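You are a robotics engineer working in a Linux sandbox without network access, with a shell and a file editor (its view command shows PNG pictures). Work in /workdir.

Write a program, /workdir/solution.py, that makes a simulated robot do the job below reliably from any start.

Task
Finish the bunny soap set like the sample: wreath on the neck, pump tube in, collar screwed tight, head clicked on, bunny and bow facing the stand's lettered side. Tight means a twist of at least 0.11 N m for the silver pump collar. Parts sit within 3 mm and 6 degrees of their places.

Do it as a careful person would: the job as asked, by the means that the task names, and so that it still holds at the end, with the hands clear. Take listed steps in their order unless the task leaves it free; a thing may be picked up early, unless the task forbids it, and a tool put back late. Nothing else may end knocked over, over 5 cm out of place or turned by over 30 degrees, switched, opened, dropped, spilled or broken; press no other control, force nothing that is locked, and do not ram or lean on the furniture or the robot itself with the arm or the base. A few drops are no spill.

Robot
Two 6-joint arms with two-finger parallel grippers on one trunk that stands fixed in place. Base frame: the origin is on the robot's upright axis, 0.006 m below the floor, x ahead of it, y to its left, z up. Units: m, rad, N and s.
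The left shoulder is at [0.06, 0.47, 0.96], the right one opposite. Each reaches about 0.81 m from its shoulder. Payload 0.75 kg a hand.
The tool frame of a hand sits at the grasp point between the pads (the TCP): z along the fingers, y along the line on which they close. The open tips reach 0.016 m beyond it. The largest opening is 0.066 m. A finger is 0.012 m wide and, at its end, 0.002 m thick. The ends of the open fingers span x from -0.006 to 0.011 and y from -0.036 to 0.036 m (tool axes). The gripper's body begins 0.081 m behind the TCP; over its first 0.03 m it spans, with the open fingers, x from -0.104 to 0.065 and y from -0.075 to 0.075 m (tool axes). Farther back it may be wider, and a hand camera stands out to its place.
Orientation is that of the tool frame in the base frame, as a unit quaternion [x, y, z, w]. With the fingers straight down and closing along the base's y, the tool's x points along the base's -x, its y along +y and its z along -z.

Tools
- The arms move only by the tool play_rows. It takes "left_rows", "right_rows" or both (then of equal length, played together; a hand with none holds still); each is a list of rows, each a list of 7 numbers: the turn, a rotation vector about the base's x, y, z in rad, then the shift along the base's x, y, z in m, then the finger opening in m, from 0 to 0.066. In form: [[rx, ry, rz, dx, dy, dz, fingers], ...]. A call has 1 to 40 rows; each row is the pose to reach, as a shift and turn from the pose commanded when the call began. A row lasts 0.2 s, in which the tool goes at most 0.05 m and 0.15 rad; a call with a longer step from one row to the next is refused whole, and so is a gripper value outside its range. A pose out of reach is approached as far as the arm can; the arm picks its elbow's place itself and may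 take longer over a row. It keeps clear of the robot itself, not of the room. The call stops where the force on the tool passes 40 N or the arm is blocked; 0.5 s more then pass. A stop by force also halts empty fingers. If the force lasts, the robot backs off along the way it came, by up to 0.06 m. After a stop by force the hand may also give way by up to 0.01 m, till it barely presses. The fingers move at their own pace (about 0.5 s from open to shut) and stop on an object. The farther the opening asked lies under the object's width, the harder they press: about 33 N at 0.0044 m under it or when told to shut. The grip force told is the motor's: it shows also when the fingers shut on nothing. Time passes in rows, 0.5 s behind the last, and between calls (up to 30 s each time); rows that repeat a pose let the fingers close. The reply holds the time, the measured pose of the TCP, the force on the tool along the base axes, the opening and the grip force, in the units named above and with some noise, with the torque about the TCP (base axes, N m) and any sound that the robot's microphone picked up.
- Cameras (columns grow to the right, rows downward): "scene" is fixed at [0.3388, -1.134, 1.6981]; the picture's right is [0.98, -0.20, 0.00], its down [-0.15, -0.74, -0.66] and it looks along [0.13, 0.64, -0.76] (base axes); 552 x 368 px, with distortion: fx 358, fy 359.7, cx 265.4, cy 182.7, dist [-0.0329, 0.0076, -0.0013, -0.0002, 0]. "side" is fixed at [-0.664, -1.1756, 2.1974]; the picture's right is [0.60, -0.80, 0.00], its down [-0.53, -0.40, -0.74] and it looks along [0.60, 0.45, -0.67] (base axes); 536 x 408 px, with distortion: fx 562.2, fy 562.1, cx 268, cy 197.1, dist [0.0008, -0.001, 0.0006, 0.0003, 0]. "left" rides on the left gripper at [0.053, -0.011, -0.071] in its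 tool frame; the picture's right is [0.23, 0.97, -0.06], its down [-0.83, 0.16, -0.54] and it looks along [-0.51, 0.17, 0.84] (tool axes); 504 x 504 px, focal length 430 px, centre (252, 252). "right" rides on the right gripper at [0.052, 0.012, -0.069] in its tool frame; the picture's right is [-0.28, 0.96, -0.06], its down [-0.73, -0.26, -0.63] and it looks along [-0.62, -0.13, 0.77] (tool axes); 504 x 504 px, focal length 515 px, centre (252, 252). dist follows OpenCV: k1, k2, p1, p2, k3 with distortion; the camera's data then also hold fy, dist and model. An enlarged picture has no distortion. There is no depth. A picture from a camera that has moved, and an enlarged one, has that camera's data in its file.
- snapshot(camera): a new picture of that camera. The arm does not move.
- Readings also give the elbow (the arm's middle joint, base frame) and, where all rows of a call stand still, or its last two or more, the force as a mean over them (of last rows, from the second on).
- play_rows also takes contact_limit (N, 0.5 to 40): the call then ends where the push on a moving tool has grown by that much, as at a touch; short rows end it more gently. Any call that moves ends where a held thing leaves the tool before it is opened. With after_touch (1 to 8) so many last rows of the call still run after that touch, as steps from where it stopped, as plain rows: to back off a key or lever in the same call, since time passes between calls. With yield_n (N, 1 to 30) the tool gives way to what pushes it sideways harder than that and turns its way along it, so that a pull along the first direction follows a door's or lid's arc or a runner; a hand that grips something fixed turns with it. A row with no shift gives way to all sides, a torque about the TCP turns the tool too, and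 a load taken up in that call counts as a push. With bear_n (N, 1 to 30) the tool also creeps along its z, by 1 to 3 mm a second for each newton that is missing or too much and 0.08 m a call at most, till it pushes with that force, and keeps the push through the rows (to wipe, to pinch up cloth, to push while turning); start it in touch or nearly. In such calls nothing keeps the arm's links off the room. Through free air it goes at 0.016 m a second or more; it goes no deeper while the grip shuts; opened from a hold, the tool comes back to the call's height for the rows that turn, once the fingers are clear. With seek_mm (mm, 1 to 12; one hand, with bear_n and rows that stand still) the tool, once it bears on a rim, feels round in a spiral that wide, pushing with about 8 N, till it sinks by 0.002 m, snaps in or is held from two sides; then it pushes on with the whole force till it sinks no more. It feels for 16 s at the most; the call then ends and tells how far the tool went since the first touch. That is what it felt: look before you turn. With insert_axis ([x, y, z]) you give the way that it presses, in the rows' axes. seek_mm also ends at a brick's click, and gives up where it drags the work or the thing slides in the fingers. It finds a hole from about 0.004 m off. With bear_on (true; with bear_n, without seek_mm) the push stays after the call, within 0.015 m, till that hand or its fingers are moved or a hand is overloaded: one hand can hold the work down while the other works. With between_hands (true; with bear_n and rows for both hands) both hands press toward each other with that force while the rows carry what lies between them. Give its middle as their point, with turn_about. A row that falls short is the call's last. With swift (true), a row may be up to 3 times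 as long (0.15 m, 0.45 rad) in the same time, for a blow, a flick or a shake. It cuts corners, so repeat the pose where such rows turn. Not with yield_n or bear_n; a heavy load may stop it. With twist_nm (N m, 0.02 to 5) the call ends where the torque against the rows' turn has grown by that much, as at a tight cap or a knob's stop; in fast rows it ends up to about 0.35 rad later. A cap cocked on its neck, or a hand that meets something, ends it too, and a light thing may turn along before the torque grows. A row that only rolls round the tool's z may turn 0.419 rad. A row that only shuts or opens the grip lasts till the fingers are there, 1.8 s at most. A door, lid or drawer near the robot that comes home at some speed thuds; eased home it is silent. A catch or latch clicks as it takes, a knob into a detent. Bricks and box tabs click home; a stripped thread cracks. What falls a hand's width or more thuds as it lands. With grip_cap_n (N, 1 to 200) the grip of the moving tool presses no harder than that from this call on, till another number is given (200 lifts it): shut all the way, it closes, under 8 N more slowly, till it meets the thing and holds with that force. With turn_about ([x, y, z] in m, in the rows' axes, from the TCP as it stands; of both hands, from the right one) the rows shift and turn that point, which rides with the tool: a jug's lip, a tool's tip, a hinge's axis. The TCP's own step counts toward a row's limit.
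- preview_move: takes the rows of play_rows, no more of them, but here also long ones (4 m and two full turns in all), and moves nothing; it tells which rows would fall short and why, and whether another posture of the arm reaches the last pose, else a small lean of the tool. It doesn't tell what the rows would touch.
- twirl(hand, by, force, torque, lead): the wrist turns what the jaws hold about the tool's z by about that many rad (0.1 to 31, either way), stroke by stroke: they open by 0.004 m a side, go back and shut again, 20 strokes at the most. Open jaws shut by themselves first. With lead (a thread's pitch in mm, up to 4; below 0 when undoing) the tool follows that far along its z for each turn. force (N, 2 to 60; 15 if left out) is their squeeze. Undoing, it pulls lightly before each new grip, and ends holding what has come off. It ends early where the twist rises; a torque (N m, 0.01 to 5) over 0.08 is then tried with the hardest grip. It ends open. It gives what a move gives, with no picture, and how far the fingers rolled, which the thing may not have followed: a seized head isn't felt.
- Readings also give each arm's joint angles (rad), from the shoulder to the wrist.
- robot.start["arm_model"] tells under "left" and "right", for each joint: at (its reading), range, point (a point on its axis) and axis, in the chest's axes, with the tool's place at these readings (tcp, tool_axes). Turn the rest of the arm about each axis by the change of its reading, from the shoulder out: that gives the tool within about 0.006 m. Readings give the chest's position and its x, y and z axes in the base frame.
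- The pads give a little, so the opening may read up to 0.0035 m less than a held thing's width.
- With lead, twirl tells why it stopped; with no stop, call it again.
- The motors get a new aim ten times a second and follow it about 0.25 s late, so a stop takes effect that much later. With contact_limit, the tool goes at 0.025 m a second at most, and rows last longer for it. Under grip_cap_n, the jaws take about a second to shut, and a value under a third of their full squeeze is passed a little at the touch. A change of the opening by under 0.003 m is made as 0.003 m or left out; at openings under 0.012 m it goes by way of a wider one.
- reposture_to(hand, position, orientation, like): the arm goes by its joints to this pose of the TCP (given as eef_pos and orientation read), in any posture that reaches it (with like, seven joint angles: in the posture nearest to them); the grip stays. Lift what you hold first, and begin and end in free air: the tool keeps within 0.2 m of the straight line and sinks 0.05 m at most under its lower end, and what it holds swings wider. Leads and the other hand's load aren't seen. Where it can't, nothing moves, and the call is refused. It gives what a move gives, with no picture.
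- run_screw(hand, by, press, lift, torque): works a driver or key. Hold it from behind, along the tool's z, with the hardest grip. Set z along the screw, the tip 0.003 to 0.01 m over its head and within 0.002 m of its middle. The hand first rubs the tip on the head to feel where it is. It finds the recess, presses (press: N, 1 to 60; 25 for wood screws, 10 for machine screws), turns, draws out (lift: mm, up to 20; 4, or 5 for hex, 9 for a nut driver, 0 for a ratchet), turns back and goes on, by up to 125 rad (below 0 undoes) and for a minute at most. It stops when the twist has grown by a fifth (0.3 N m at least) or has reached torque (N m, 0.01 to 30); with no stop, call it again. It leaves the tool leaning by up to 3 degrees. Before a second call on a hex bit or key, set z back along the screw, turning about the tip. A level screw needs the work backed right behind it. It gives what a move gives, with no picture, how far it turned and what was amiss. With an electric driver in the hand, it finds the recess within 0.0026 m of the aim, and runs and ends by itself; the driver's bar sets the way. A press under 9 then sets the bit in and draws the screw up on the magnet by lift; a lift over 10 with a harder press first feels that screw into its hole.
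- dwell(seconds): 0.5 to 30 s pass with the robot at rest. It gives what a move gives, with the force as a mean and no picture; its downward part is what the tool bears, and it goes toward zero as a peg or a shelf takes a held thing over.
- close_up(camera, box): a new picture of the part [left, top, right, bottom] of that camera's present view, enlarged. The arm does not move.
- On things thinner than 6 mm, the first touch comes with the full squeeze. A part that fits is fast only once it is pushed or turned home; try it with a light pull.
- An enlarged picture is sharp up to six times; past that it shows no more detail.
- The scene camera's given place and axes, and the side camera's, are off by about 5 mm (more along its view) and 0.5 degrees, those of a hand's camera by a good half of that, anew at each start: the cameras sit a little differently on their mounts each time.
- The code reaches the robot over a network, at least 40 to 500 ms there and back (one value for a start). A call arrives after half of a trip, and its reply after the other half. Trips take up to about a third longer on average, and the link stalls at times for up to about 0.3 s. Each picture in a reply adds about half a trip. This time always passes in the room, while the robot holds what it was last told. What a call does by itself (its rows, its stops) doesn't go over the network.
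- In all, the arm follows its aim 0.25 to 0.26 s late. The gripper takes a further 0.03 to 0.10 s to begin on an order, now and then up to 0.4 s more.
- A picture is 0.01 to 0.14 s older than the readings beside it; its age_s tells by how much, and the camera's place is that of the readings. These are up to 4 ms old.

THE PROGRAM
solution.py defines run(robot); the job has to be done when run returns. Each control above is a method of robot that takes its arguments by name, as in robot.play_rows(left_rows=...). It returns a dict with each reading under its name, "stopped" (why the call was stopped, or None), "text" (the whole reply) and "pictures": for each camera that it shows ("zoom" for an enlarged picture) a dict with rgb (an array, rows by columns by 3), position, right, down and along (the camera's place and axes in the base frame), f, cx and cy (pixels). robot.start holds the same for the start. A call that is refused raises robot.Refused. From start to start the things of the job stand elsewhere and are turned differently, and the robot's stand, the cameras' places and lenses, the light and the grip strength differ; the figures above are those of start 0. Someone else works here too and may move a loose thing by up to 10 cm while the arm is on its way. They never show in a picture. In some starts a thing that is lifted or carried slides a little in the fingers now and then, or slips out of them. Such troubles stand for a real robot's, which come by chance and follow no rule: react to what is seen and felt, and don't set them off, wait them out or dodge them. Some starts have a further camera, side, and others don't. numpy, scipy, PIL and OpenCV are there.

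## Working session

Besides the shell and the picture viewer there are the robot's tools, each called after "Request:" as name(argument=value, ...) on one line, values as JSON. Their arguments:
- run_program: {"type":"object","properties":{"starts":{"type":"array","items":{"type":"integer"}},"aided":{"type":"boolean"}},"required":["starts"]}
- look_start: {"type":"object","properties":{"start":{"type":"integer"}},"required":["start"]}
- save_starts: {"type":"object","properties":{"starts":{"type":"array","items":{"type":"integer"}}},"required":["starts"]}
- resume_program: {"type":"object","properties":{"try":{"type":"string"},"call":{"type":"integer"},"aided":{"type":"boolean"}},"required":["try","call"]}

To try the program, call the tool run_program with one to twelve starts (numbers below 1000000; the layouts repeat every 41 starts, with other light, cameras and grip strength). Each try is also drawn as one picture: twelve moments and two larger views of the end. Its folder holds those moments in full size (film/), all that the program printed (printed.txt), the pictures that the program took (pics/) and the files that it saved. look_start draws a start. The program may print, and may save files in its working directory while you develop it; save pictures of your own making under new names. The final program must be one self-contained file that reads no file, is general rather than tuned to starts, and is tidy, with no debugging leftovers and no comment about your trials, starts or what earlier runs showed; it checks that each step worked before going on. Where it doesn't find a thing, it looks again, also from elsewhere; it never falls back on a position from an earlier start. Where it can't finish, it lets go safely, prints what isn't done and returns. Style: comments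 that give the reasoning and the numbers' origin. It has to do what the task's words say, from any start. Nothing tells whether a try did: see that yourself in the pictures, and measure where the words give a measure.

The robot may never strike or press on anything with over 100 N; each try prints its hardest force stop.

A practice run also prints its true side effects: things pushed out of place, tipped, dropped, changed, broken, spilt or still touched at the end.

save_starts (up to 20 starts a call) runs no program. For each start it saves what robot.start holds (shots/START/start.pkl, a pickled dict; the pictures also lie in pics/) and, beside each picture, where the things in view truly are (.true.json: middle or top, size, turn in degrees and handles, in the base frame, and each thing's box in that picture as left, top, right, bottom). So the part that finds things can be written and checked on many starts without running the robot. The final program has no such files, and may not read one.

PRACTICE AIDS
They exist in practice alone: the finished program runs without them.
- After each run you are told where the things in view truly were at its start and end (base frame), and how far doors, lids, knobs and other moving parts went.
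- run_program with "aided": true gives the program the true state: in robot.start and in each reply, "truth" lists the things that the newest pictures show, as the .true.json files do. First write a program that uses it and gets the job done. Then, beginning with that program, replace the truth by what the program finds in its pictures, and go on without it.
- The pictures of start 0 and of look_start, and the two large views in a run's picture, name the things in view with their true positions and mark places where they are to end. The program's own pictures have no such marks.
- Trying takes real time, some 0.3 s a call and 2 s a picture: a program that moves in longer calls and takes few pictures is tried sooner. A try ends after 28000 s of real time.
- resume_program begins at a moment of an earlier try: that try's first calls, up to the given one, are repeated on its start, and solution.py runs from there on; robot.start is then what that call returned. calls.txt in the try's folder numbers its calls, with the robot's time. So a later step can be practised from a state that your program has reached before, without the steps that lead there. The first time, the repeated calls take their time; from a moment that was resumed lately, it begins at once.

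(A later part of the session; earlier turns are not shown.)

Request:
run_program(starts=[27,28,29,30,31,32,33])

```text
start 27: the program ran to its end; ended at 914 s after 584 calls; force stops 0; side effects: none; picture: runs/060_start27/film.png
truly, at the start (base frame, m): marble soap stand middle [0.455, -0.023, 0.768], turned 14.0 degrees; small bunny bottle middle [0.424, 0.091, 0.823], turned -85.0 degrees; paper rose wreath middle [0.304, 0.181, 0.765], turned 69.0 degrees; white pump tube middle [0.399, 0.252, 0.842], turned -45.0 degrees; purple satin bow middle [0.271, -0.113, 0.766], turned 28.0 degrees; oval guest soap middle [0.288, -0.185, 0.77], turned 146.0 degrees; silver pump collar middle [0.302, -0.063, 0.768], turned 42.0 degrees; silver pump head middle [0.34, 0.066, 0.769], turned -119.0 degrees; sample soap set middle [0.397, -0.18, 0.861], turned -93.0 degrees; tall pump holder middle [0.399, 0.252, 0.82], turned -69.0 degrees; scalloped paper plate middle [0.585, 0.149, 0.809], turned -68.0 degrees; wrapped napkin pack middle [0.616, 0.16, 0.808], turned -68.0 degrees; sealed sequin box middle [0.452, 0.391, 0.775], turned -120.0 degrees; black plastic tray middle [0.452, 0.391, 0.765], turned -120.0 degrees; flat paintbrush middle [0.553, -0.203, 0.764], turned 19.0 degrees; marble paperweight middle [0.645, 0.192, 0.784], turned -93.0 degrees
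truly, at the end (base frame, m): marble soap stand middle [0.455, -0.023, 0.768], turned 14.0 degrees; small bunny bottle middle [0.423, -0.03, 0.832], turned 14.0 degrees; paper rose wreath middle [0.423, -0.029, 0.879], turned -26.0 degrees; white pump tube middle [0.423, -0.03, 0.857], turned 174.0 degrees; purple satin bow middle [0.424, -0.032, 0.907], turned 15.0 degrees; oval guest soap middle [0.486, -0.015, 0.779], turned -166.0 degrees; silver pump collar middle [0.423, -0.03, 0.892], turned -86.0 degrees; silver pump head middle [0.438, -0.027, 0.93], turned 13.0 degrees; tall pump holder middle [0.399, 0.252, 0.82], turned -69.0 degrees; sample soap set middle [0.397, -0.18, 0.861], turned -93.0 degrees; flat paintbrush middle [0.553, -0.203, 0.764], turned 19.0 degrees; scalloped paper plate middle [0.585, 0.149, 0.809], turned -68.0 degrees; wrapped napkin pack middle [0.616, 0.16, 0.808], turned -68.0 degrees; soap dispenser bottle middle [0.696, -0.36, 0.802], turned -70.0 degrees; paint rack middle [0.719, 0.473, 0.895], turned -100.0 degrees; marble paperweight middle [0.645, 0.192, 0.784], turned -93.0 degrees
truly, parts that move: white craft case lid turns from 0 (shut) to 105 (open) degrees: -0 at the start, -0 to -0 on the way, -0 at the end
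The soap set is finished.

start 28: the program ran to its end; ended at 1099 s after 606 calls; force stops 0; side effects: none; picture: runs/060_start28/film.png
truly, at the start (base frame, m): marble soap stand middle [0.483, -0.043, 0.773], turned 14.0 degrees; small bunny bottle middle [0.429, 0.28, 0.825], turned -7.0 degrees; paper rose wreath middle [0.43, 0.037, 0.771], turned 167.0 degrees; white pump tube middle [0.447, 0.158, 0.842], turned 16.0 degrees; purple satin bow middle [0.359, -0.024, 0.772], turned 71.0 degrees; oval guest soap middle [0.302, -0.282, 0.775], turned -159.0 degrees; silver pump collar middle [0.315, 0.116, 0.773], turned 148.0 degrees; silver pump head middle [0.375, -0.106, 0.774], turned 149.0 degrees; tall pump holder middle [0.447, 0.158, 0.822], turned -103.0 degrees; sample soap set middle [0.402, -0.233, 0.86], turned -99.0 degrees; glitter jar lid middle [0.492, 0.45, 0.89], turned -48.0 degrees; sealed sequin box middle [0.559, 0.302, 0.78], turned -136.0 degrees; black plastic tray middle [0.559, 0.302, 0.771], turned -136.0 degrees; glitter jar middle [0.492, 0.45, 0.83], turned -48.0 degrees; scalloped paper plate middle [0.629, 0.119, 0.812], turned -69.0 degrees; paint bottle cap middle [0.615, 0.422, 0.999], turned -19.0 degrees
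truly, at the end (base frame, m): marble soap stand middle [0.483, -0.043, 0.773], turned 14.0 degrees; small bunny bottle middle [0.453, -0.05, 0.833], turned 16.0 degrees; paper rose wreath middle [0.454, -0.05, 0.877], turned -167.0 degrees; white pump tube middle [0.453, -0.05, 0.857], turned -72.0 degrees; purple satin bow middle [0.454, -0.053, 0.904], turned 18.0 degrees; oval guest soap middle [0.513, -0.036, 0.783], turned -166.0 degrees; silver pump collar middle [0.453, -0.05, 0.89], turned -130.0 degrees; silver pump head middle [0.466, -0.047, 0.926], turned 16.0 degrees; glitter jar lid middle [0.492, 0.45, 0.89], turned -48.0 degrees; sample soap set middle [0.402, -0.233, 0.86], turned -99.0 degrees; paint bottle cap middle [0.615, 0.422, 0.999], turned -19.0 degrees; glitter jar middle [0.492, 0.45, 0.83], turned -48.0 degrees; paint bottle middle [0.615, 0.422, 0.954], turned -19.0 degrees; tall pump holder middle [0.447, 0.158, 0.822], turned -103.0 degrees; paint bottle cap middle [0.67, 0.42, 0.999], turned 18.0 degrees; paint bottle cap middle [0.615, 0.422, 0.864], turned -28.0 degrees
The soap set is finished.

start 29: the program ran to its end; ended at 890 s after 536 calls; force stops 0; side effects: none; picture: runs/060_start29/film.png
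truly, at the start (base frame, m): marble soap stand middle [0.388, 0.016, 0.761], turned -75.0 degrees; small bunny bottle middle [0.39, 0.148, 0.812], turned -172.0 degrees; paper rose wreath middle [0.307, -0.059, 0.758], turned -57.0 degrees; white pump tube middle [0.324, 0.29, 0.828], turned 57.0 degrees; purple satin bow middle [0.304, 0.066, 0.759], turned -113.0 degrees; oval guest soap middle [0.304, -0.271, 0.762], turned -40.0 degrees; silver pump collar middle [0.294, 0.177, 0.761], turned -13.0 degrees; silver pump head middle [0.28, -0.111, 0.761], turned -29.0 degrees; sample soap set middle [0.379, -0.178, 0.846], turned -91.0 degrees; tall pump holder middle [0.338, 0.267, 0.809], turned -77.0 degrees; scalloped paper plate middle [0.58, 0.155, 0.803], turned -69.0 degrees; sealed sequin box middle [0.531, 0.332, 0.769], turned -107.0 degrees; wrapped napkin pack middle [0.61, 0.164, 0.802], turned -68.0 degrees; black plastic tray middle [0.531, 0.332, 0.759], turned -107.0 degrees; marble paperweight middle [0.64, 0.197, 0.777], turned -93.0 degrees; flat paintbrush middle [0.57, -0.197, 0.757], turned -10.0 degrees
truly, at the end (base frame, m): marble soap stand middle [0.388, 0.016, 0.761], turned -75.0 degrees; small bunny bottle middle [0.38, 0.046, 0.82], turned -76.0 degrees; paper rose wreath middle [0.38, 0.046, 0.863], turned -134.0 degrees; white pump tube middle [0.38, 0.046, 0.842], turned 140.0 degrees; purple satin bow middle [0.377, 0.046, 0.889], turned -77.0 degrees; oval guest soap middle [0.396, -0.015, 0.771], turned 104.0 degrees; silver pump collar middle [0.38, 0.046, 0.875], turned 1.0 degrees; silver pump head middle [0.383, 0.033, 0.91], turned -77.0 degrees; tall pump holder middle [0.338, 0.267, 0.809], turned -77.0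 degrees; sample soap set middle [0.379, -0.178, 0.846], turned -91.0 degrees; sealed sequin box middle [0.531, 0.332, 0.769], turned -107.0 degrees; black plastic tray middle [0.531, 0.332, 0.759], turned -107.0 degrees; scalloped paper plate middle [0.58, 0.155, 0.803], turned -69.0 degrees; paint rack middle [0.691, 0.476, 0.888], turned -104.0 degrees; wrapped napkin pack middle [0.61, 0.164, 0.802], turned -68.0 degrees; flat paintbrush middle [0.57, -0.197, 0.757], turned -10.0 degrees
truly, parts that move: white craft case lid turns from 0 (shut) to 105 (open) degrees: -0 at the start, -0 to -0 on the way, -0 at the end
The soap set is finished.

start 30: the program ran to its end; ended at 704 s after 485 calls; force stops 0; side effects: none; picture: runs/060_start30/film.png
truly, at the start (base frame, m): marble soap stand middle [0.465, 0.034, 0.774], turned -21.0 degrees; small bunny bottle middle [0.415, 0.168, 0.829], turned -14.0 degrees; paper rose wreath middle [0.276, 0.189, 0.771], turned -53.0 degrees; white pump tube middle [0.297, 0.317, 0.848], turned 68.0 degrees; purple satin bow middle [0.299, 0.097, 0.772], turned -148.0 degrees; oval guest soap middle [0.279, -0.101, 0.776], turned 97.0 degrees; silver pump collar middle [0.345, 0.094, 0.774], turned 13.0 degrees; silver pump head middle [0.243, -0.014, 0.775], turned 116.0 degrees; sample soap set middle [0.392, -0.128, 0.867], turned -99.0 degrees; tall pump holder middle [0.297, 0.317, 0.826], turned -98.0 degrees; flat paintbrush middle [0.594, -0.189, 0.77], turned -63.0 degrees; glitter jar lid middle [0.397, 0.497, 0.887], turned -55.0 degrees; scalloped paper plate middle [0.581, 0.176, 0.812], turned -66.0 degrees; wrapped napkin pack middle [0.61, 0.187, 0.811], turned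 -65.0 degrees; sealed sequin box middle [0.496, 0.368, 0.781], turned -36.0 degrees; paint bottle middle [0.575, 0.471, 0.954], turned -20.0 degrees
truly, at the end (base frame, m): marble soap stand middle [0.465, 0.034, 0.774], turned -21.0 degrees; small bunny bottle middle [0.434, 0.047, 0.839], turned -20.0 degrees; paper rose wreath middle [0.434, 0.046, 0.886], turned 49.0 degrees; white pump tube middle [0.434, 0.047, 0.863], turned -50.0 degrees; purple satin bow middle [0.433, 0.044, 0.914], turned -21.0 degrees; oval guest soap middle [0.496, 0.022, 0.785], turned 159.0 degrees; silver pump collar middle [0.434, 0.047, 0.899], turned -171.0 degrees; silver pump head middle [0.448, 0.042, 0.938], turned -21.0 degrees; glitter jar lid middle [0.397, 0.497, 0.887], turned -55.0 degrees; tall pump holder middle [0.297, 0.317, 0.826], turned -98.0 degrees; glitter jar middle [0.397, 0.497, 0.828], turned -55.0 degrees; paint bottle middle [0.575, 0.471, 0.954], turned -20.0 degrees; sealed sequin box middle [0.496, 0.368, 0.781], turned -36.0 degrees; paint bottle cap middle [0.63, 0.468, 0.999], turned 17.0 degrees; black plastic tray middle [0.496, 0.368, 0.771], turned -36.0 degrees; paint bottle middle [0.63, 0.468, 0.954], turned 17.0 degrees
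The soap set is finished.

start 31: the program ran to its end; ended at 839 s after 556 calls; force stops 0; side effects: none; picture: runs/060_start31/film.png
truly, at the start (base frame, m): marble soap stand middle [0.484, 0.099, 0.774], turned -85.0 degrees; small bunny bottle middle [0.447, 0.308, 0.827], turned -55.0 degrees; paper rose wreath middle [0.347, 0.226, 0.771], turned -98.0 degrees; white pump tube middle [0.463, 0.225, 0.845], turned 32.0 degrees; purple satin bow middle [0.373, 0.111, 0.772], turned 148.0 degrees; oval guest soap middle [0.368, -0.106, 0.776], turned -1.0 degrees; silver pump collar middle [0.324, 0.087, 0.774], turned -160.0 degrees; silver pump head middle [0.394, 0.022, 0.775], turned 48.0 degrees; tall pump holder middle [0.463, 0.225, 0.825], turned -94.0 degrees; sample soap set middle [0.495, -0.067, 0.864], turned -82.0 degrees; sealed sequin box middle [0.494, 0.449, 0.782], turned -71.0 degrees; black plastic tray middle [0.494, 0.449, 0.772], turned -71.0 degrees; paint bottle cap middle [0.623, 0.508, 0.999], turned -15.0 degrees; paint bottle middle [0.623, 0.508, 0.955], turned -15.0 degrees; glitter jar lid middle [0.493, 0.587, 0.889], turned -134.0 degrees; scalloped paper plate middle [0.646, 0.231, 0.815], turned -62.0 degrees
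truly, at the end (base frame, m): marble soap stand middle [0.484, 0.099, 0.774], turned -85.0 degrees; small bunny bottle middle [0.482, 0.13, 0.836], turned -86.0 degrees; paper rose wreath middle [0.482, 0.131, 0.882], turned -77.0 degrees; white pump tube middle [0.482, 0.13, 0.86], turned -110.0 degrees; purple satin bow middle [0.48, 0.129, 0.909], turned -86.0 degrees; oval guest soap middle [0.487, 0.067, 0.785], turned -85.0 degrees; silver pump collar middle [0.482, 0.13, 0.895], turned 115.0 degrees; silver pump head middle [0.483, 0.116, 0.932], turned -86.0 degrees; tall pump holder middle [0.463, 0.225, 0.825], turned -94.0 degrees; glitter jar lid middle [0.493, 0.587, 0.889], turned -134.0 degrees; sealed sequin box middle [0.494, 0.449, 0.782], turned -71.0 degrees; paint bottle cap middle [0.623, 0.508, 0.999], turned -15.0 degrees; black plastic tray middle [0.494, 0.449, 0.772], turned -71.0 degrees; paint bottle middle [0.623, 0.508, 0.955], turned -15.0 degrees; glitter jar middle [0.493, 0.587, 0.829], turned -134.0 degrees; paint bottle cap middle [0.623, 0.508, 0.864], turned -24.0 degrees
The soap set is finished.

start 32: the program ran to its end; ended at 874 s after 587 calls; force stops 0; side effects: none; picture: runs/060_start32/film.png
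truly, at the start (base frame, m): marble soap stand middle [0.449, 0.147, 0.76], turned 96.0 degrees; small bunny bottle middle [0.424, 0.288, 0.814], turned -69.0 degrees; paper rose wreath middle [0.263, 0.281, 0.758], turned 77.0 degrees; white pump tube middle [0.342, 0.399, 0.833], turned 36.0 degrees; purple satin bow middle [0.376, 0.136, 0.759], turned -93.0 degrees; oval guest soap middle [0.347, 0.235, 0.762], turned -66.0 degrees; silver pump collar middle [0.329, -0.02, 0.76], turned -61.0 degrees; silver pump head middle [0.312, 0.101, 0.761], turned 115.0 degrees; sample soap set middle [0.434, -0.068, 0.851], turned -77.0 degrees; tall pump holder middle [0.342, 0.399, 0.811], turned -108.0 degrees; flat paintbrush middle [0.63, -0.05, 0.756], turned 41.0 degrees; glitter jar lid middle [0.403, 0.575, 0.872], turned -90.0 degrees; scalloped paper plate middle [0.597, 0.298, 0.802], turned -60.0 degrees; sealed sequin box middle [0.489, 0.453, 0.769], turned -62.0 degrees; wrapped napkin pack middle [0.625, 0.312, 0.801], turned -60.0 degrees; black plastic tray middle [0.489, 0.453, 0.758], turned -62.0 degrees
truly, at the end (base frame, m): marble soap stand middle [0.449, 0.147, 0.76], turned 96.0 degrees; small bunny bottle middle [0.453, 0.114, 0.823], turned 96.0 degrees; paper rose wreath middle [0.452, 0.114, 0.869], turned -19.0 degrees; white pump tube middle [0.454, 0.114, 0.847], turned -32.0 degrees; purple satin bow middle [0.456, 0.114, 0.897], turned 97.0 degrees; oval guest soap middle [0.447, 0.179, 0.771], turned 96.0 degrees; silver pump collar middle [0.453, 0.114, 0.882], turned 19.0 degrees; silver pump head middle [0.452, 0.128, 0.92], turned 95.0 degrees; tall pump holder middle [0.342, 0.399, 0.811], turned -108.0 degrees; glitter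 jar lid middle [0.403, 0.575, 0.872], turned -90.0 degrees; glitter jar middle [0.403, 0.575, 0.814], turned -90.0 degrees; sealed sequin box middle [0.489, 0.453, 0.769], turned -62.0 degrees; black plastic tray middle [0.489, 0.453, 0.758], turned -62.0 degrees; scalloped paper plate middle [0.597, 0.298, 0.802], turned -60.0 degrees; wrapped napkin pack middle [0.625, 0.312, 0.801], turned -60.0 degrees; paint bottle cap middle [0.601, 0.627, 0.986], turned 29.0 degrees
The soap set is finished.

start 33: the program ran to its end; ended at 864 s after 526 calls; force stops 0; side effects: none; picture: runs/060_start33/film.png
truly, at the start (base frame, m): marble soap stand middle [0.441, 0.098, 0.765], turned -98.0 degrees; small bunny bottle middle [0.31, 0.314, 0.821], turned -56.0 degrees; paper rose wreath middle [0.324, 0.237, 0.763], turned -81.0 degrees; white pump tube middle [0.42, 0.229, 0.84], turned -95.0 degrees; purple satin bow middle [0.334, 0.024, 0.764], turned 60.0 degrees; oval guest soap middle [0.329, 0.109, 0.767], turned -122.0 degrees; silver pump collar middle [0.415, -0.039, 0.765], turned 31.0 degrees; silver pump head middle [0.335, -0.065, 0.766], turned -118.0 degrees; tall pump holder middle [0.42, 0.229, 0.818], turned -103.0 degrees; glitter jar lid middle [0.456, 0.542, 0.874], turned -89.0 degrees; sealed sequin box middle [0.513, 0.372, 0.773], turned -34.0 degrees; black plastic tray middle [0.513, 0.372, 0.763], turned -34.0 degrees; paint bottle cap middle [0.575, 0.517, 0.991], turned -12.0 degrees; paint bottle middle [0.575, 0.517, 0.946], turned -12.0 degrees; glitter jar middle [0.456, 0.542, 0.818], turned -89.0 degrees; paint bottle cap middle [0.575, 0.517, 0.856], turned -21.0 degrees
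truly, at the end (base frame, m): marble soap stand middle [0.441, 0.098, 0.765], turned -98.0 degrees; small bunny bottle middle [0.445, 0.13, 0.83], turned -99.0 degrees; paper rose wreath middle [0.446, 0.131, 0.878], turned -155.0 degrees; white pump tube middle [0.446, 0.131, 0.855], turned -125.0 degrees; purple satin bow middle [0.442, 0.131, 0.906], turned -101.0 degrees; oval guest soap middle [0.436, 0.064, 0.776], turned 82.0 degrees; silver pump collar middle [0.446, 0.13, 0.891], turned -145.0 degrees; silver pump head middle [0.443, 0.116, 0.93], turned -100.0 degrees; glitter jar lid middle [0.456, 0.542, 0.874], turned -89.0 degrees; tall pump holder middle [0.42, 0.229, 0.818], turned -103.0 degrees; paint bottle cap middle [0.575, 0.517, 0.991], turned -12.0 degrees; paint bottle middle [0.575, 0.517, 0.946], turned -12.0 degrees; glitter jar middle [0.456, 0.542, 0.818], turned -89.0 degrees; sealed sequin box middle [0.513, 0.372, 0.773], turned -34.0 degrees; black plastic tray middle [0.513, 0.372, 0.763], turned -34.0 degrees; sample soap set middle [0.457, -0.165, 0.859], turned -101.0 degrees
The soap set is finished.
```

```bash
cd /workdir && md5sum solution.py && wc -l solution.py && ls runs | tail -12
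```

```text
112438b4231b541dae171060a7a11ef1  solution.py
2519 solution.py
059_start205
059_start21
059_start223
059_start62
059_start88
060_start27
060_start28
060_start29
060_start30
060_start31
060_start32
060_start33
```

Request:
run_program(starts=[34,35,36,37,38,39,40])

```text
start 34: the program ran to its end; ended at 1142 s after 650 calls; force stops 0; side effects: none; picture: runs/061_start34/film.png
truly, at the start (base frame, m): marble soap stand middle [0.473, 0.076, 0.768], turned -78.0 degrees; small bunny bottle middle [0.403, 0.278, 0.819], turned -94.0 degrees; paper rose wreath middle [0.318, 0.186, 0.766], turned -106.0 degrees; white pump tube middle [0.428, 0.202, 0.836], turned 114.0 degrees; purple satin bow middle [0.331, 0.013, 0.767], turned -60.0 degrees; oval guest soap middle [0.353, 0.102, 0.77], turned -114.0 degrees; silver pump collar middle [0.352, -0.059, 0.768], turned -37.0 degrees; silver pump head middle [0.349, -0.194, 0.769], turned 64.0 degrees; tall pump holder middle [0.428, 0.202, 0.816], turned -82.0 degrees; sample soap set middle [0.472, -0.087, 0.854], turned -86.0 degrees; scalloped paper plate middle [0.629, 0.194, 0.809], turned -64.0 degrees; sealed sequin box middle [0.5, 0.403, 0.776], turned -50.0 degrees; black plastic tray middle [0.5, 0.403, 0.766], turned -50.0 degrees; wrapped napkin pack middle [0.661, 0.208, 0.809], turned -63.0 degrees; glitter jar lid middle [0.435, 0.536, 0.878], turned -93.0 degrees
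truly, at the end (base frame, m): marble soap stand middle [0.473, 0.076, 0.768], turned -78.0 degrees; small bunny bottle middle [0.467, 0.106, 0.827], turned -79.0 degrees; paper rose wreath middle [0.467, 0.105, 0.87], turned 180.0 degrees; white pump tube middle [0.467, 0.105, 0.85], turned -22.0 degrees; purple satin bow middle [0.464, 0.104, 0.896], turned -76.0 degrees; oval guest soap middle [0.479, 0.047, 0.778], turned 103.0 degrees; silver pump collar middle [0.467, 0.106, 0.883], turned 104.0 degrees; silver pump head middle [0.47, 0.092, 0.919], turned -77.0 degrees; glitter jar lid middle [0.435, 0.536, 0.878], turned -93.0 degrees; tall pump holder middle [0.428, 0.202, 0.816], turned -82.0 degrees; glitter jar middle [0.435, 0.536, 0.821], turned -93.0 degrees; paint bottle cap middle [0.587, 0.537, 0.994], turned -19.0 degrees; sealed sequin box middle [0.5, 0.403, 0.776], turned -50.0 degrees; paint bottle middle [0.587, 0.537, 0.95], turned -19.0 degrees; black plastic tray middle [0.5, 0.403, 0.766], turned -50.0 degrees; paint bottle cap middle [0.642, 0.534, 0.994], turned 18.0 degrees
wreath on the neck: the wreath is not to be seen where it should be
The soap set is finished.

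start 35: the program ran to its end; ended at 669 s after 512 calls; force stops 0; side effects: set pump on the floor; picture: runs/061_start35/film.png
truly, at the start (base frame, m): marble soap stand middle [0.522, 0.006, 0.768], turned -90.0 degrees; small bunny bottle middle [0.464, 0.277, 0.827], turned 145.0 degrees; paper rose wreath middle [0.389, 0.194, 0.765], turned -92.0 degrees; white pump tube middle [0.501, 0.183, 0.847], turned -104.0 degrees; purple satin bow middle [0.434, -0.083, 0.766], turned -159.0 degrees; oval guest soap middle [0.385, -0.194, 0.77], turned 121.0 degrees; silver pump collar middle [0.407, 0.081, 0.768], turned -37.0 degrees; silver pump head middle [0.38, 0.005, 0.769], turned -60.0 degrees; tall pump holder middle [0.501, 0.183, 0.824], turned -97.0 degrees; sample soap set middle [0.519, -0.171, 0.868], turned -90.0 degrees; sealed sequin box middle [0.577, 0.329, 0.775], turned -111.0 degrees; black plastic tray middle [0.577, 0.329, 0.765], turned -111.0 degrees; scalloped paper plate middle [0.693, 0.167, 0.808], turned -66.0 degrees; wrapped napkin pack middle [0.721, 0.178, 0.807], turned -65.0 degrees; glitter jar lid middle [0.579, 0.554, 0.876], turned -139.0 degrees
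truly, at the end (base frame, m): marble soap stand middle [0.522, 0.006, 0.768], turned -90.0 degrees; small bunny bottle middle [0.372, 0.159, 0.827], turned -168.0 degrees; paper rose wreath middle [0.371, 0.16, 0.877], turned 47.0 degrees; white pump tube middle [0.067, 0.33, 0.009], turned 157.0 degrees; purple satin bow middle [0.434, -0.083, 0.766], turned -159.0 degrees; oval guest soap middle [0.385, -0.194, 0.77], turned 121.0 degrees; silver pump collar middle [0.407, 0.081, 0.768], turned -37.0 degrees; silver pump head middle [0.38, 0.005, 0.769], turned -60.0 degrees; tall pump holder middle [0.501, 0.183, 0.824], turned -97.0 degrees; glitter jar lid middle [0.579, 0.554, 0.876], turned -139.0 degrees; sample soap set middle [0.519, -0.171, 0.868], turned -90.0 degrees; sealed sequin box middle [0.577, 0.329, 0.775], turned -111.0 degrees; black plastic tray middle [0.577, 0.329, 0.765], turned -111.0 degrees; glitter jar middle [0.579, 0.554, 0.82], turned -139.0 degrees; paint bottle cap middle [0.694, 0.504, 0.993], turned -36.0 degrees; paint bottle middle [0.694, 0.504, 0.948], turned -36.0 degrees
pump tube in: stopped in row 20 (left hand): the held thing left the tool; the commanded pose is now the measured one
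pump tube in: not found: tube
pump tube in: not found: tube
pump tube in: not found: tube
pump tube in: not found: tube
Not done: pump tube in, collar on, collar screwed tight, bow on, head on, head clicked, soap on the stand, bottle on the stand, all parts in their places

start 36: the program ran to its end; ended at 1123 s after 609 calls; force stops 0; side effects: none; picture: runs/061_start36/film.png
truly, at the start (base frame, m): marble soap stand middle [0.538, 0.059, 0.778], turned -95.0 degrees; small bunny bottle middle [0.537, 0.207, 0.836], turned -84.0 degrees; paper rose wreath middle [0.413, 0.173, 0.775], turned -56.0 degrees; white pump tube middle [0.445, 0.302, 0.855], turned -18.0 degrees; purple satin bow middle [0.416, -0.24, 0.776], turned 144.0 degrees; oval guest soap middle [0.44, 0.019, 0.78], turned -177.0 degrees; silver pump collar middle [0.381, 0.074, 0.778], turned -49.0 degrees; silver pump head middle [0.346, 0.174, 0.778], turned -89.0 degrees; tall pump holder middle [0.445, 0.302, 0.832], turned -107.0 degrees; sample soap set middle [0.522, -0.119, 0.875], turned -84.0 degrees; scalloped paper plate middle [0.687, 0.22, 0.816], turned -60.0 degrees; sealed sequin box middle [0.593, 0.399, 0.784], turned -112.0 degrees; wrapped napkin pack middle [0.714, 0.234, 0.816], turned -59.0 degrees; black plastic tray middle [0.593, 0.399, 0.775], turned -112.0 degrees; glitter jar lid middle [0.492, 0.55, 0.888], turned -110.0 degrees; marble paperweight middle [0.739, 0.271, 0.793], turned -84.0 degrees
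truly, at the end (base frame, m): marble soap stand middle [0.538, 0.059, 0.778], turned -95.0 degrees; small bunny bottle middle [0.542, 0.094, 0.845], turned -96.0 degrees; paper rose wreath middle [0.543, 0.094, 0.894], turned -75.0 degrees; white pump tube middle [0.542, 0.094, 0.871], turned -132.0 degrees; purple satin bow middle [0.539, 0.094, 0.924], turned -97.0 degrees; oval guest soap middle [0.534, 0.026, 0.789], turned 86.0 degrees; silver pump collar middle [0.542, 0.094, 0.909], turned 133.0 degrees; silver pump head middle [0.54, 0.078, 0.948], turned -96.0 degrees; tall pump holder middle [0.445, 0.302, 0.832], turned -107.0 degrees; glitter jar lid middle [0.492, 0.55, 0.888], turned -110.0 degrees; glitter jar middle [0.492, 0.55, 0.831], turned -110.0 degrees; paint bottle middle [0.621, 0.548, 0.958], turned -19.0 degrees; sealed sequin box middle [0.593, 0.399, 0.784], turned -112.0 degrees; black plastic tray middle [0.593, 0.399, 0.775], turned -112.0 degrees; paint bottle cap middle [0.621, 0.548, 0.868], turned -28.0 degrees; sample soap set middle [0.522, -0.119, 0.875], turned -84.0 degrees
The soap set is finished.

start 37: the program ran to its end; ended at 1012 s after 621 calls; force stops 0; side effects: none; picture: runs/061_start37/film.png
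truly, at the start (base frame, m): marble soap stand middle [0.521, 0.026, 0.774], turned -88.0 degrees; small bunny bottle middle [0.525, 0.211, 0.833], turned -95.0 degrees; paper rose wreath middle [0.361, 0.179, 0.772], turned -85.0 degrees; white pump tube middle [0.398, 0.316, 0.852], turned 80.0 degrees; purple satin bow middle [0.38, -0.16, 0.773], turned 165.0 degrees; oval guest soap middle [0.394, 0.078, 0.777], turned -93.0 degrees; silver pump collar middle [0.386, -0.09, 0.774], turned 143.0 degrees; silver pump head middle [0.47, 0.167, 0.775], turned 100.0 degrees; sample soap set middle [0.526, -0.154, 0.872], turned -88.0 degrees; tall pump holder middle [0.398, 0.316, 0.829], turned -75.0 degrees; scalloped paper plate middle [0.693, 0.189, 0.815], turned -64.0 degrees; sealed sequin box middle [0.562, 0.4, 0.781], turned -95.0 degrees; black plastic tray middle [0.562, 0.4, 0.772], turned -95.0 degrees; glitter jar lid middle [0.484, 0.522, 0.885], turned -116.0 degrees; wrapped napkin pack middle [0.72, 0.2, 0.814], turned -63.0 degrees
truly, at the end (base frame, m): marble soap stand middle [0.52, 0.026, 0.774], turned -88.0 degrees; small bunny bottle middle [0.519, 0.062, 0.842], turned -88.0 degrees; paper rose wreath middle [0.518, 0.061, 0.891], turned 158.0 degrees; white pump tube middle [0.518, 0.061, 0.868], turned -62.0 degrees; purple satin bow middle [0.515, 0.061, 0.921], turned -88.0 degrees; oval guest soap middle [0.523, -0.01, 0.786], turned 93.0 degrees; silver pump collar middle [0.519, 0.062, 0.905], turned 136.0 degrees; silver pump head middle [0.519, 0.046, 0.945], turned -87.0 degrees; tall pump holder middle [0.398, 0.316, 0.829], turned -75.0 degrees; glitter jar lid middle [0.484, 0.522, 0.885], turned -116.0 degrees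; glitter jar middle [0.484, 0.522, 0.828], turned -116.0 degrees; sealed sequin box middle [0.562, 0.4, 0.781], turned -95.0 degrees; paint bottle middle [0.652, 0.489, 0.955], turned -14.0 degrees; black plastic tray middle [0.562, 0.4, 0.772], turned -95.0 degrees; sample soap set middle [0.526, -0.154, 0.872], turned -88.0 degrees; paint bottle cap middle [0.652, 0.489, 0.864], turned -23.0 degrees
The soap set is finished.

start 38: the program ran to its end; ended at 840 s after 571 calls; force stops 0; side effects: none; picture: runs/061_start38/film.png
truly, at the start (base frame, m): marble soap stand middle [0.444, 0.004, 0.771], turned -79.0 degrees; small bunny bottle middle [0.427, 0.274, 0.829], turned 61.0 degrees; paper rose wreath middle [0.36, 0.132, 0.768], turned -21.0 degrees; white pump tube middle [0.452, 0.14, 0.848], turned 74.0 degrees; purple satin bow middle [0.349, -0.101, 0.769], turned -56.0 degrees; oval guest soap middle [0.317, -0.204, 0.773], turned -62.0 degrees; silver pump collar middle [0.332, 0.032, 0.771], turned -101.0 degrees; silver pump head middle [0.358, -0.012, 0.772], turned 20.0 degrees; tall pump holder middle [0.452, 0.14, 0.825], turned -103.0 degrees; sample soap set middle [0.426, -0.241, 0.868], turned -93.0 degrees; scalloped paper plate middle [0.637, 0.128, 0.811], turned -68.0 degrees; sealed sequin box middle [0.568, 0.332, 0.777], turned -61.0 degrees; black plastic tray middle [0.568, 0.332, 0.768], turned -61.0 degrees; wrapped napkin pack middle [0.665, 0.137, 0.809], turned -67.0 degrees; glitter jar lid middle [0.499, 0.483, 0.886], turned -132.0 degrees; paint bottle cap middle [0.621, 0.431, 0.996], turned -18.0 degrees
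truly, at the end (base frame, m): marble soap stand middle [0.444, 0.004, 0.771], turned -79.0 degrees; small bunny bottle middle [0.438, 0.037, 0.838], turned -79.0 degrees; paper rose wreath middle [0.439, 0.037, 0.887], turned -164.0 degrees; white pump tube middle [0.438, 0.037, 0.864], turned 65.0 degrees; purple satin bow middle [0.434, 0.037, 0.916], turned -83.0 degrees; oval guest soap middle [0.45, -0.031, 0.782], turned 101.0 degrees; silver pump collar middle [0.438, 0.037, 0.901], turned 68.0 degrees; silver pump head middle [0.441, 0.022, 0.942], turned -79.0 degrees; glitter jar lid middle [0.499, 0.483, 0.886], turned -132.0 degrees; sample soap set middle [0.426, -0.241, 0.868], turned -93.0 degrees; paint bottle cap middle [0.621, 0.431, 0.996], turned -18.0 degrees; glitter jar middle [0.499, 0.483, 0.826], turned -132.0 degrees; paint bottle middle [0.621, 0.431, 0.951], turned -18.0 degrees; tall pump holder middle [0.452, 0.14, 0.825], turned -103.0 degrees; paint bottle cap middle [0.621, 0.431, 0.861], turned -27.0 degrees; paint bottle cap middle [0.676, 0.428, 0.996], turned 19.0 degrees
The soap set is finished.

start 39: the program ran to its end; ended at 1095 s after 604 calls; force stops 0; side effects: none; picture: runs/061_start39/film.png
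truly, at the start (base frame, m): marble soap stand middle [0.419, 0.098, 0.776], turned -78.0 degrees; small bunny bottle middle [0.422, 0.222, 0.832], turned 1.0 degrees; paper rose wreath middle [0.307, 0.192, 0.774], turned -82.0 degrees; white pump tube middle [0.409, 0.303, 0.851], turned -97.0 degrees; purple satin bow middle [0.258, -0.067, 0.775], turned 24.0 degrees; oval guest soap middle [0.318, -0.157, 0.778], turned -171.0 degrees; silver pump collar middle [0.325, 0.025, 0.776], turned 68.0 degrees; silver pump head middle [0.281, 0.071, 0.777], turned 78.0 degrees; sample soap set middle [0.423, -0.133, 0.87], turned -90.0 degrees; tall pump holder middle [0.409, 0.303, 0.829], turned -97.0 degrees; flat paintbrush middle [0.587, -0.083, 0.772], turned -69.0 degrees; glitter jar lid middle [0.41, 0.529, 0.883], turned -110.0 degrees; scalloped paper plate middle [0.595, 0.221, 0.816], turned -65.0 degrees; glitter jar middle [0.41, 0.529, 0.828], turned -110.0 degrees; paint bottle cap middle [0.583, 0.556, 1.002], turned -18.0 degrees; wrapped napkin pack middle [0.625, 0.234, 0.816], turned -64.0 degrees
truly, at the end (base frame, m): marble soap stand middle [0.419, 0.098, 0.776], turned -78.0 degrees; small bunny bottle middle [0.412, 0.131, 0.841], turned -78.0 degrees; paper rose wreath middle [0.413, 0.131, 0.888], turned 146.0 degrees; white pump tube middle [0.412, 0.131, 0.866], turned 169.0 degrees; purple satin bow middle [0.409, 0.13, 0.916], turned -81.0 degrees; oval guest soap middle [0.426, 0.065, 0.788], turned 102.0 degrees; silver pump collar middle [0.412, 0.131, 0.902], turned -175.0 degrees; silver pump head middle [0.415, 0.116, 0.939], turned -79.0 degrees; glitter jar lid middle [0.41, 0.529, 0.883], turned -110.0 degrees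; tall pump holder middle [0.409, 0.303, 0.829], turned -97.0 degrees; glitter jar middle [0.41, 0.529, 0.828], turned -110.0 degrees; paint bottle cap middle [0.583, 0.556, 1.002], turned -18.0 degrees; paint bottle middle [0.583, 0.556, 0.957], turned -18.0 degrees; sample soap set middle [0.423, -0.133, 0.87], turned -90.0 degrees; sealed sequin box middle [0.551, 0.427, 0.784], turned -66.0 degrees; paint bottle cap middle [0.638, 0.554, 1.002], turned 19.0 degrees
The soap set is finished.

start 40: the program ran to its end; ended at 1034 s after 652 calls; force stops 0; side effects: none; picture: runs/061_start40/film.png
truly, at the start (base frame, m): marble soap stand middle [0.434, 0.09, 0.76], turned -80.0 degrees; small bunny bottle middle [0.496, 0.215, 0.818], turned -92.0 degrees; paper rose wreath middle [0.365, 0.21, 0.758], turned -73.0 degrees; white pump tube middle [0.356, 0.359, 0.838], turned -177.0 degrees; purple satin bow middle [0.343, 0.117, 0.759], turned -85.0 degrees; oval guest soap middle [0.436, -0.147, 0.762], turned -62.0 degrees; silver pump collar middle [0.376, -0.14, 0.76], turned -64.0 degrees; silver pump head middle [0.426, -0.057, 0.761], turned -107.0 degrees; tall pump holder middle [0.356, 0.359, 0.815], turned -121.0 degrees; sample soap set middle [0.513, -0.107, 0.858], turned -85.0 degrees; glitter jar lid middle [0.479, 0.553, 0.866], turned -69.0 degrees; glitter jar middle [0.479, 0.553, 0.811], turned -69.0 degrees; sealed sequin box middle [0.597, 0.419, 0.768], turned -112.0 degrees; scalloped paper plate middle [0.655, 0.245, 0.801], turned -60.0 degrees; black plastic tray middle [0.597, 0.419, 0.758], turned -112.0 degrees; wrapped napkin pack middle [0.683, 0.259, 0.801], turned -60.0 degrees
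truly, at the end (base frame, m): marble soap stand middle [0.434, 0.09, 0.76], turned -80.0 degrees; small bunny bottle middle [0.427, 0.124, 0.828], turned -79.0 degrees; paper rose wreath middle [0.427, 0.124, 0.877], turned -142.0 degrees; white pump tube middle [0.428, 0.124, 0.853], turned 150.0 degrees; purple satin bow middle [0.425, 0.123, 0.906], turned -80.0 degrees; oval guest soap middle [0.441, 0.056, 0.772], turned -81.0 degrees; silver pump collar middle [0.427, 0.124, 0.891], turned -98.0 degrees; silver pump head middle [0.43, 0.108, 0.93], turned -80.0 degrees; tall pump holder middle [0.356, 0.359, 0.815], turned -121.0 degrees; glitter jar lid middle [0.479, 0.553, 0.866], turned -69.0 degrees; glitter jar middle [0.479, 0.553, 0.811], turned -69.0 degrees; paint bottle cap middle [0.643, 0.55, 0.985], turned -22.0 degrees; paint bottle middle [0.643, 0.55, 0.941], turned -22.0 degrees; sealed sequin box middle [0.597, 0.419, 0.768], turned -112.0 degrees; black plastic tray middle [0.597, 0.419, 0.758], turned -112.0 degrees; sample soap set middle [0.513, -0.107, 0.858], turned -85.0 degrees
The soap set is finished.
```

View /workdir/runs/061_start35/film.png

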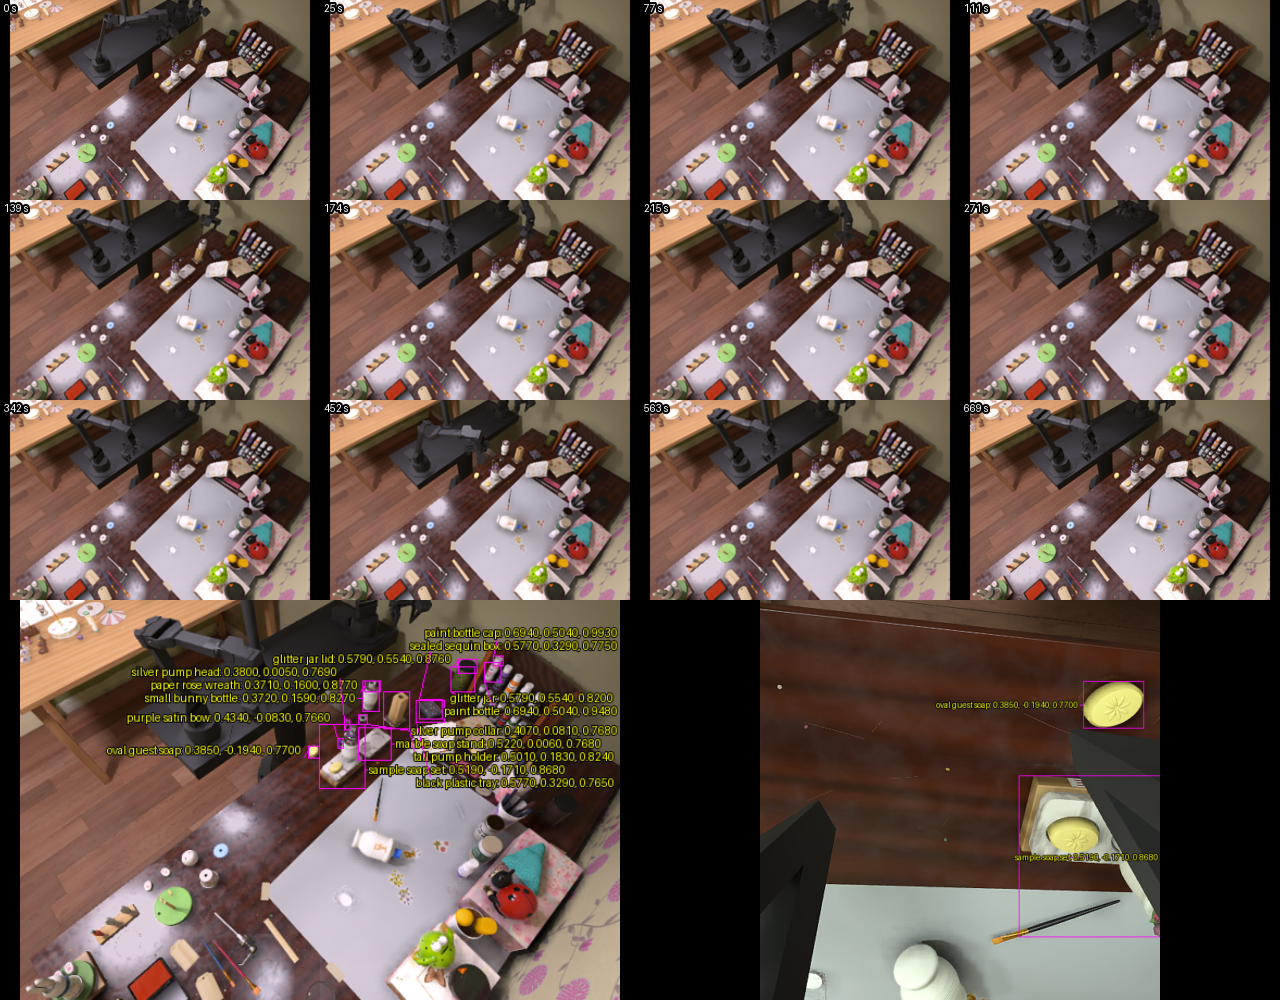

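View /workdir/runs/061_start34/film.png

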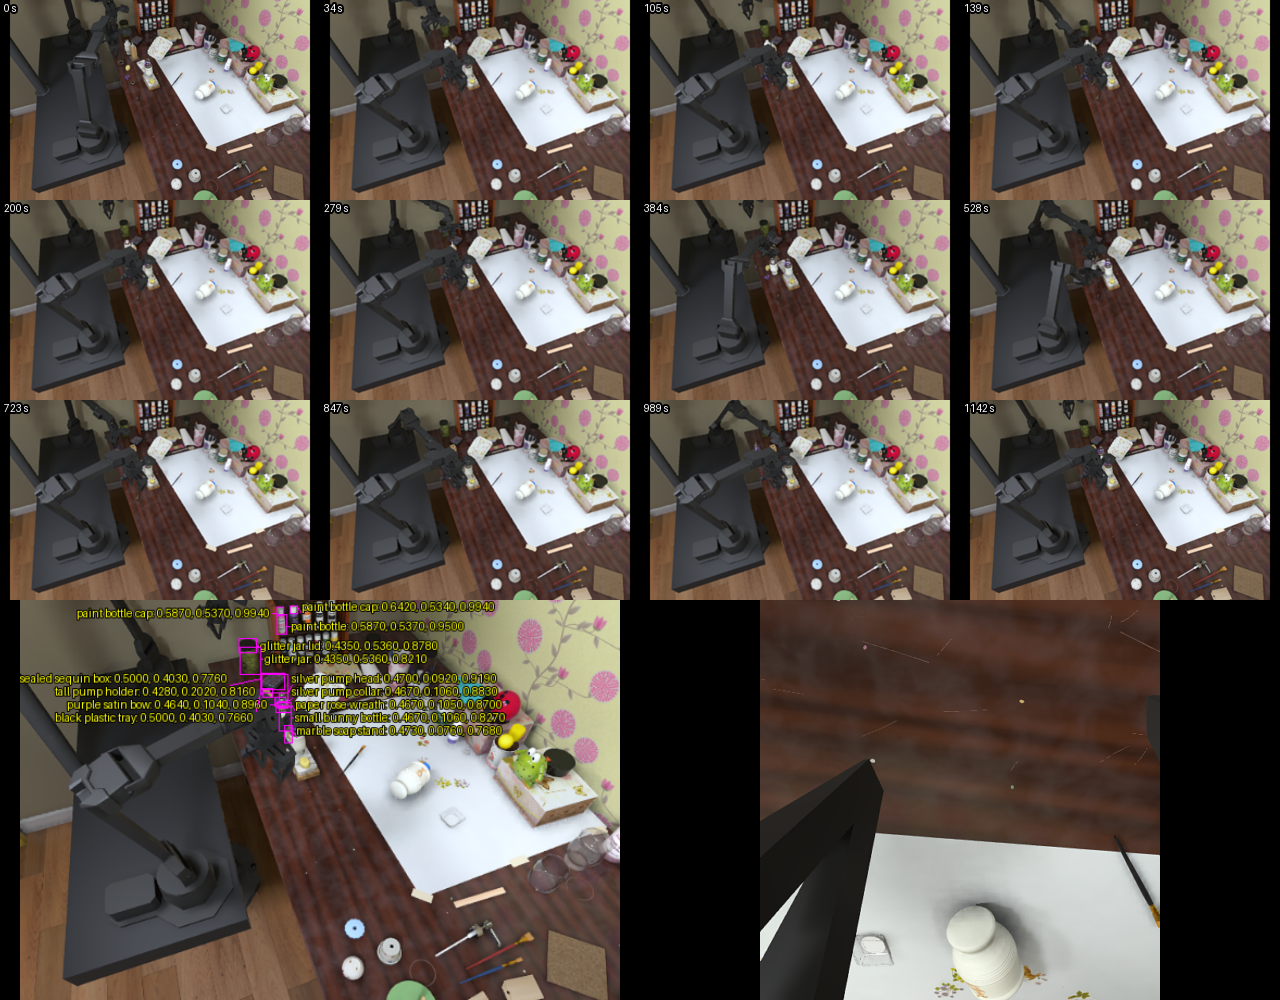

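```bash
cd /workdir && grep -n -i "left the tool" runs/061_start35/calls.txt | head; wc -l runs/061_start35/calls.txt; ls runs/061_start35/pics | wc -l; cat runs/061_start35/printed.txt; cat runs/061_start34/printed.txt
```

```text
512 runs/061_start35/calls.txt
498
pump tube in: stopped in row 20 (left hand): the held thing left the tool; the commanded pose is now the measured one
pump tube in: not found: tube
pump tube in: not found: tube
pump tube in: not found: tube
pump tube in: not found: tube
Not done: pump tube in, collar on, collar screwed tight, bow on, head on, head clicked, soap on the stand, bottle on the stand, all parts in their places
wreath on the neck: the wreath is not to be seen where it should be
The soap set is finished.
```

```bash
cd /workdir && sed -n 130,190p runs/061_start35/calls.txt | cut -c1-220; ls runs/061_start35/pics | sed -n 130,200p | tr '\n' ' '; echo; ls runs/061_start34/pics | tail -16 | tr '\n' ' '
```

```text
130 188.0 s play_rows
131 189.4 s play_rows
132 189.6 s close_up
133 193.2 s play_rows
134 194.8 s play_rows
135 201.0 s play_rows
136 202.1 s play_rows
137 202.2 s close_up
138 203.6 s play_rows
139 204.4 s play_rows
140 204.5 s close_up
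141 205.6 s play_rows
142 206.5 s play_rows
143 207.3 s play_rows
144 208.6 s play_rows
145 209.8 s play_rows
146 211.1 s play_rows
147 212.3 s play_rows
148 213.6 s play_rows
149 214.8 s play_rows
150 215.7 s play_rows
151 217.5 s play_rows
152 218.8 s play_rows
153 223.0 s play_rows
154 223.2 s close_up
155 225.8 s play_rows
156 231.0 s play_rows
157 232.5 s play_rows
158 235.2 s play_rows
159 236.2 s play_rows
160 239.1 s play_rows
161 240.2 s play_rows
162 242.6 s play_rows
163 242.8 s close_up
164 243.0 s close_up
165 243.2 s close_up
166 243.4 s close_up
167 247.8 s play_rows
168 248.8 s play_rows
169 250.7 s play_rows
170 251.8 s play_rows
171 251.9 s close_up
172 252.1 s close_up
173 252.3 s close_up
174 252.6 s close_up
175 255.5 s play_rows
176 256.5 s play_rows
177 256.6 s close_up
178 256.8 s close_up
179 257.0 s close_up
180 257.2 s close_up
181 262.1 s play_rows
182 263.1 s play_rows
183 264.3 s play_rows
184 270.5 s play_rows
185 271.6 s play_rows
186 271.8 s close_up
187 272.0 s close_up
188 272.2 s close_up
189 272.4 s close_up
190 274.3 s play_rows
208_zoom.png 215_zoom.json 215_zoom.png 216_zoom.json 216_zoom.png 217_zoom.json 217_zoom.png 218_zoom.json 218_zoom.png 222_zoom.json 222_zoom.png 223_zoom.json 223_zoom.png 224_zoom.json 224_zoom.png 225_zoom.json 225_zoom.png 228_zoom.json 228_zoom.png 229_zoom.json 229_zoom.png 230_zoom.json 230_zoom.png 231_zoom.json 231_zoom.png 235_zoom.json 235_zoom.png 236_zoom.json 236_zoom.png 237_zoom.json 237_zoom.png 238_zoom.json 238_zoom.png 244_zoom.json 244_zoom.png 245_zoom.json 245_zoom.png 246_zoom.json 246_zoom.png 247_zoom.json 247_zoom.png 251_zoom.json 251_zoom.png 252_zoom.json 252_zoom.png 253_zoom.json 253_zoom.png 254_zoom.json 254_zoom.png 257_zoom.json 257_zoom.png 258_zoom.json 258_zoom.png 259_zoom.json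 259_zoom.png 260_zoom.json 260_zoom.png 266_zoom.json 266_zoom.png 267_zoom.json 267_zoom.png 268_zoom.json 268_zoom.png 269_zoom.json 269_zoom.png 272_zoom.json 272_zoom.png 273_zoom.json 273_zoom.png 274_zoom.json 274_zoom.png 
684_left.json 684_left.png 685_zoom.json 685_zoom.png 688_zoom.json 688_zoom.png 691_left.json 691_left.png 694_zoom.json 694_zoom.png 695_zoom.json 695_zoom.png 699_zoom.json 699_zoom.png 700_zoom.json 700_zoom.png 
```

```bash
cd /workdir && grep -n "tube" src/i_job.py | head -60; wc -l src/*
```

```text
7:TURNS = {'wreath': ALL_ROUND, 'tube': ALL_ROUND, 'collar': ALL_ROUND, 'soap': (0, 12)}
35:            if name in ('bow', 'head'):  # these go over the tube, which has some play in the neck
36:                place[:2] = moved(belief.between(onto, 'tube'), UP * (place[2] - NECK_TOP * belief.mm))[:2]
61:            if name != 'tube' and norm((middle - place)[:2]) < .17:
64:                        side = self.scout.view(middle, [*belief.family(name), 'tube'], 25 * DEG, distance=.28)
279:        loose = [other for other in SEATS if self.belief.parent[other] is None and other not in (name, 'tube')
299:        """The hand nearer to the tube works from above; the bottle goes where the other can hold it."""
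301:        tube = self.belief.where('tube')[:3, 3]
302:        self.worker = min(SIGN, key=lambda side: norm(tube - SHOULDER[side]))
377:            belief.loosen('tube', spread(1, 0, .7, .3))
530:        if 'tube' in lost and belief.parent['tube'] is None:
577:            ('pump tube in', lambda: self.put_on('tube')),
   230 src/a_geom.py
   139 src/b_parts.py
    78 src/c_kin.py
   165 src/d_belief.py
   362 src/e_vision.py
   393 src/f_motion.py
   339 src/g_plan.py
   214 src/h_scout.py
   599 src/i_job.py
  2519 total
```

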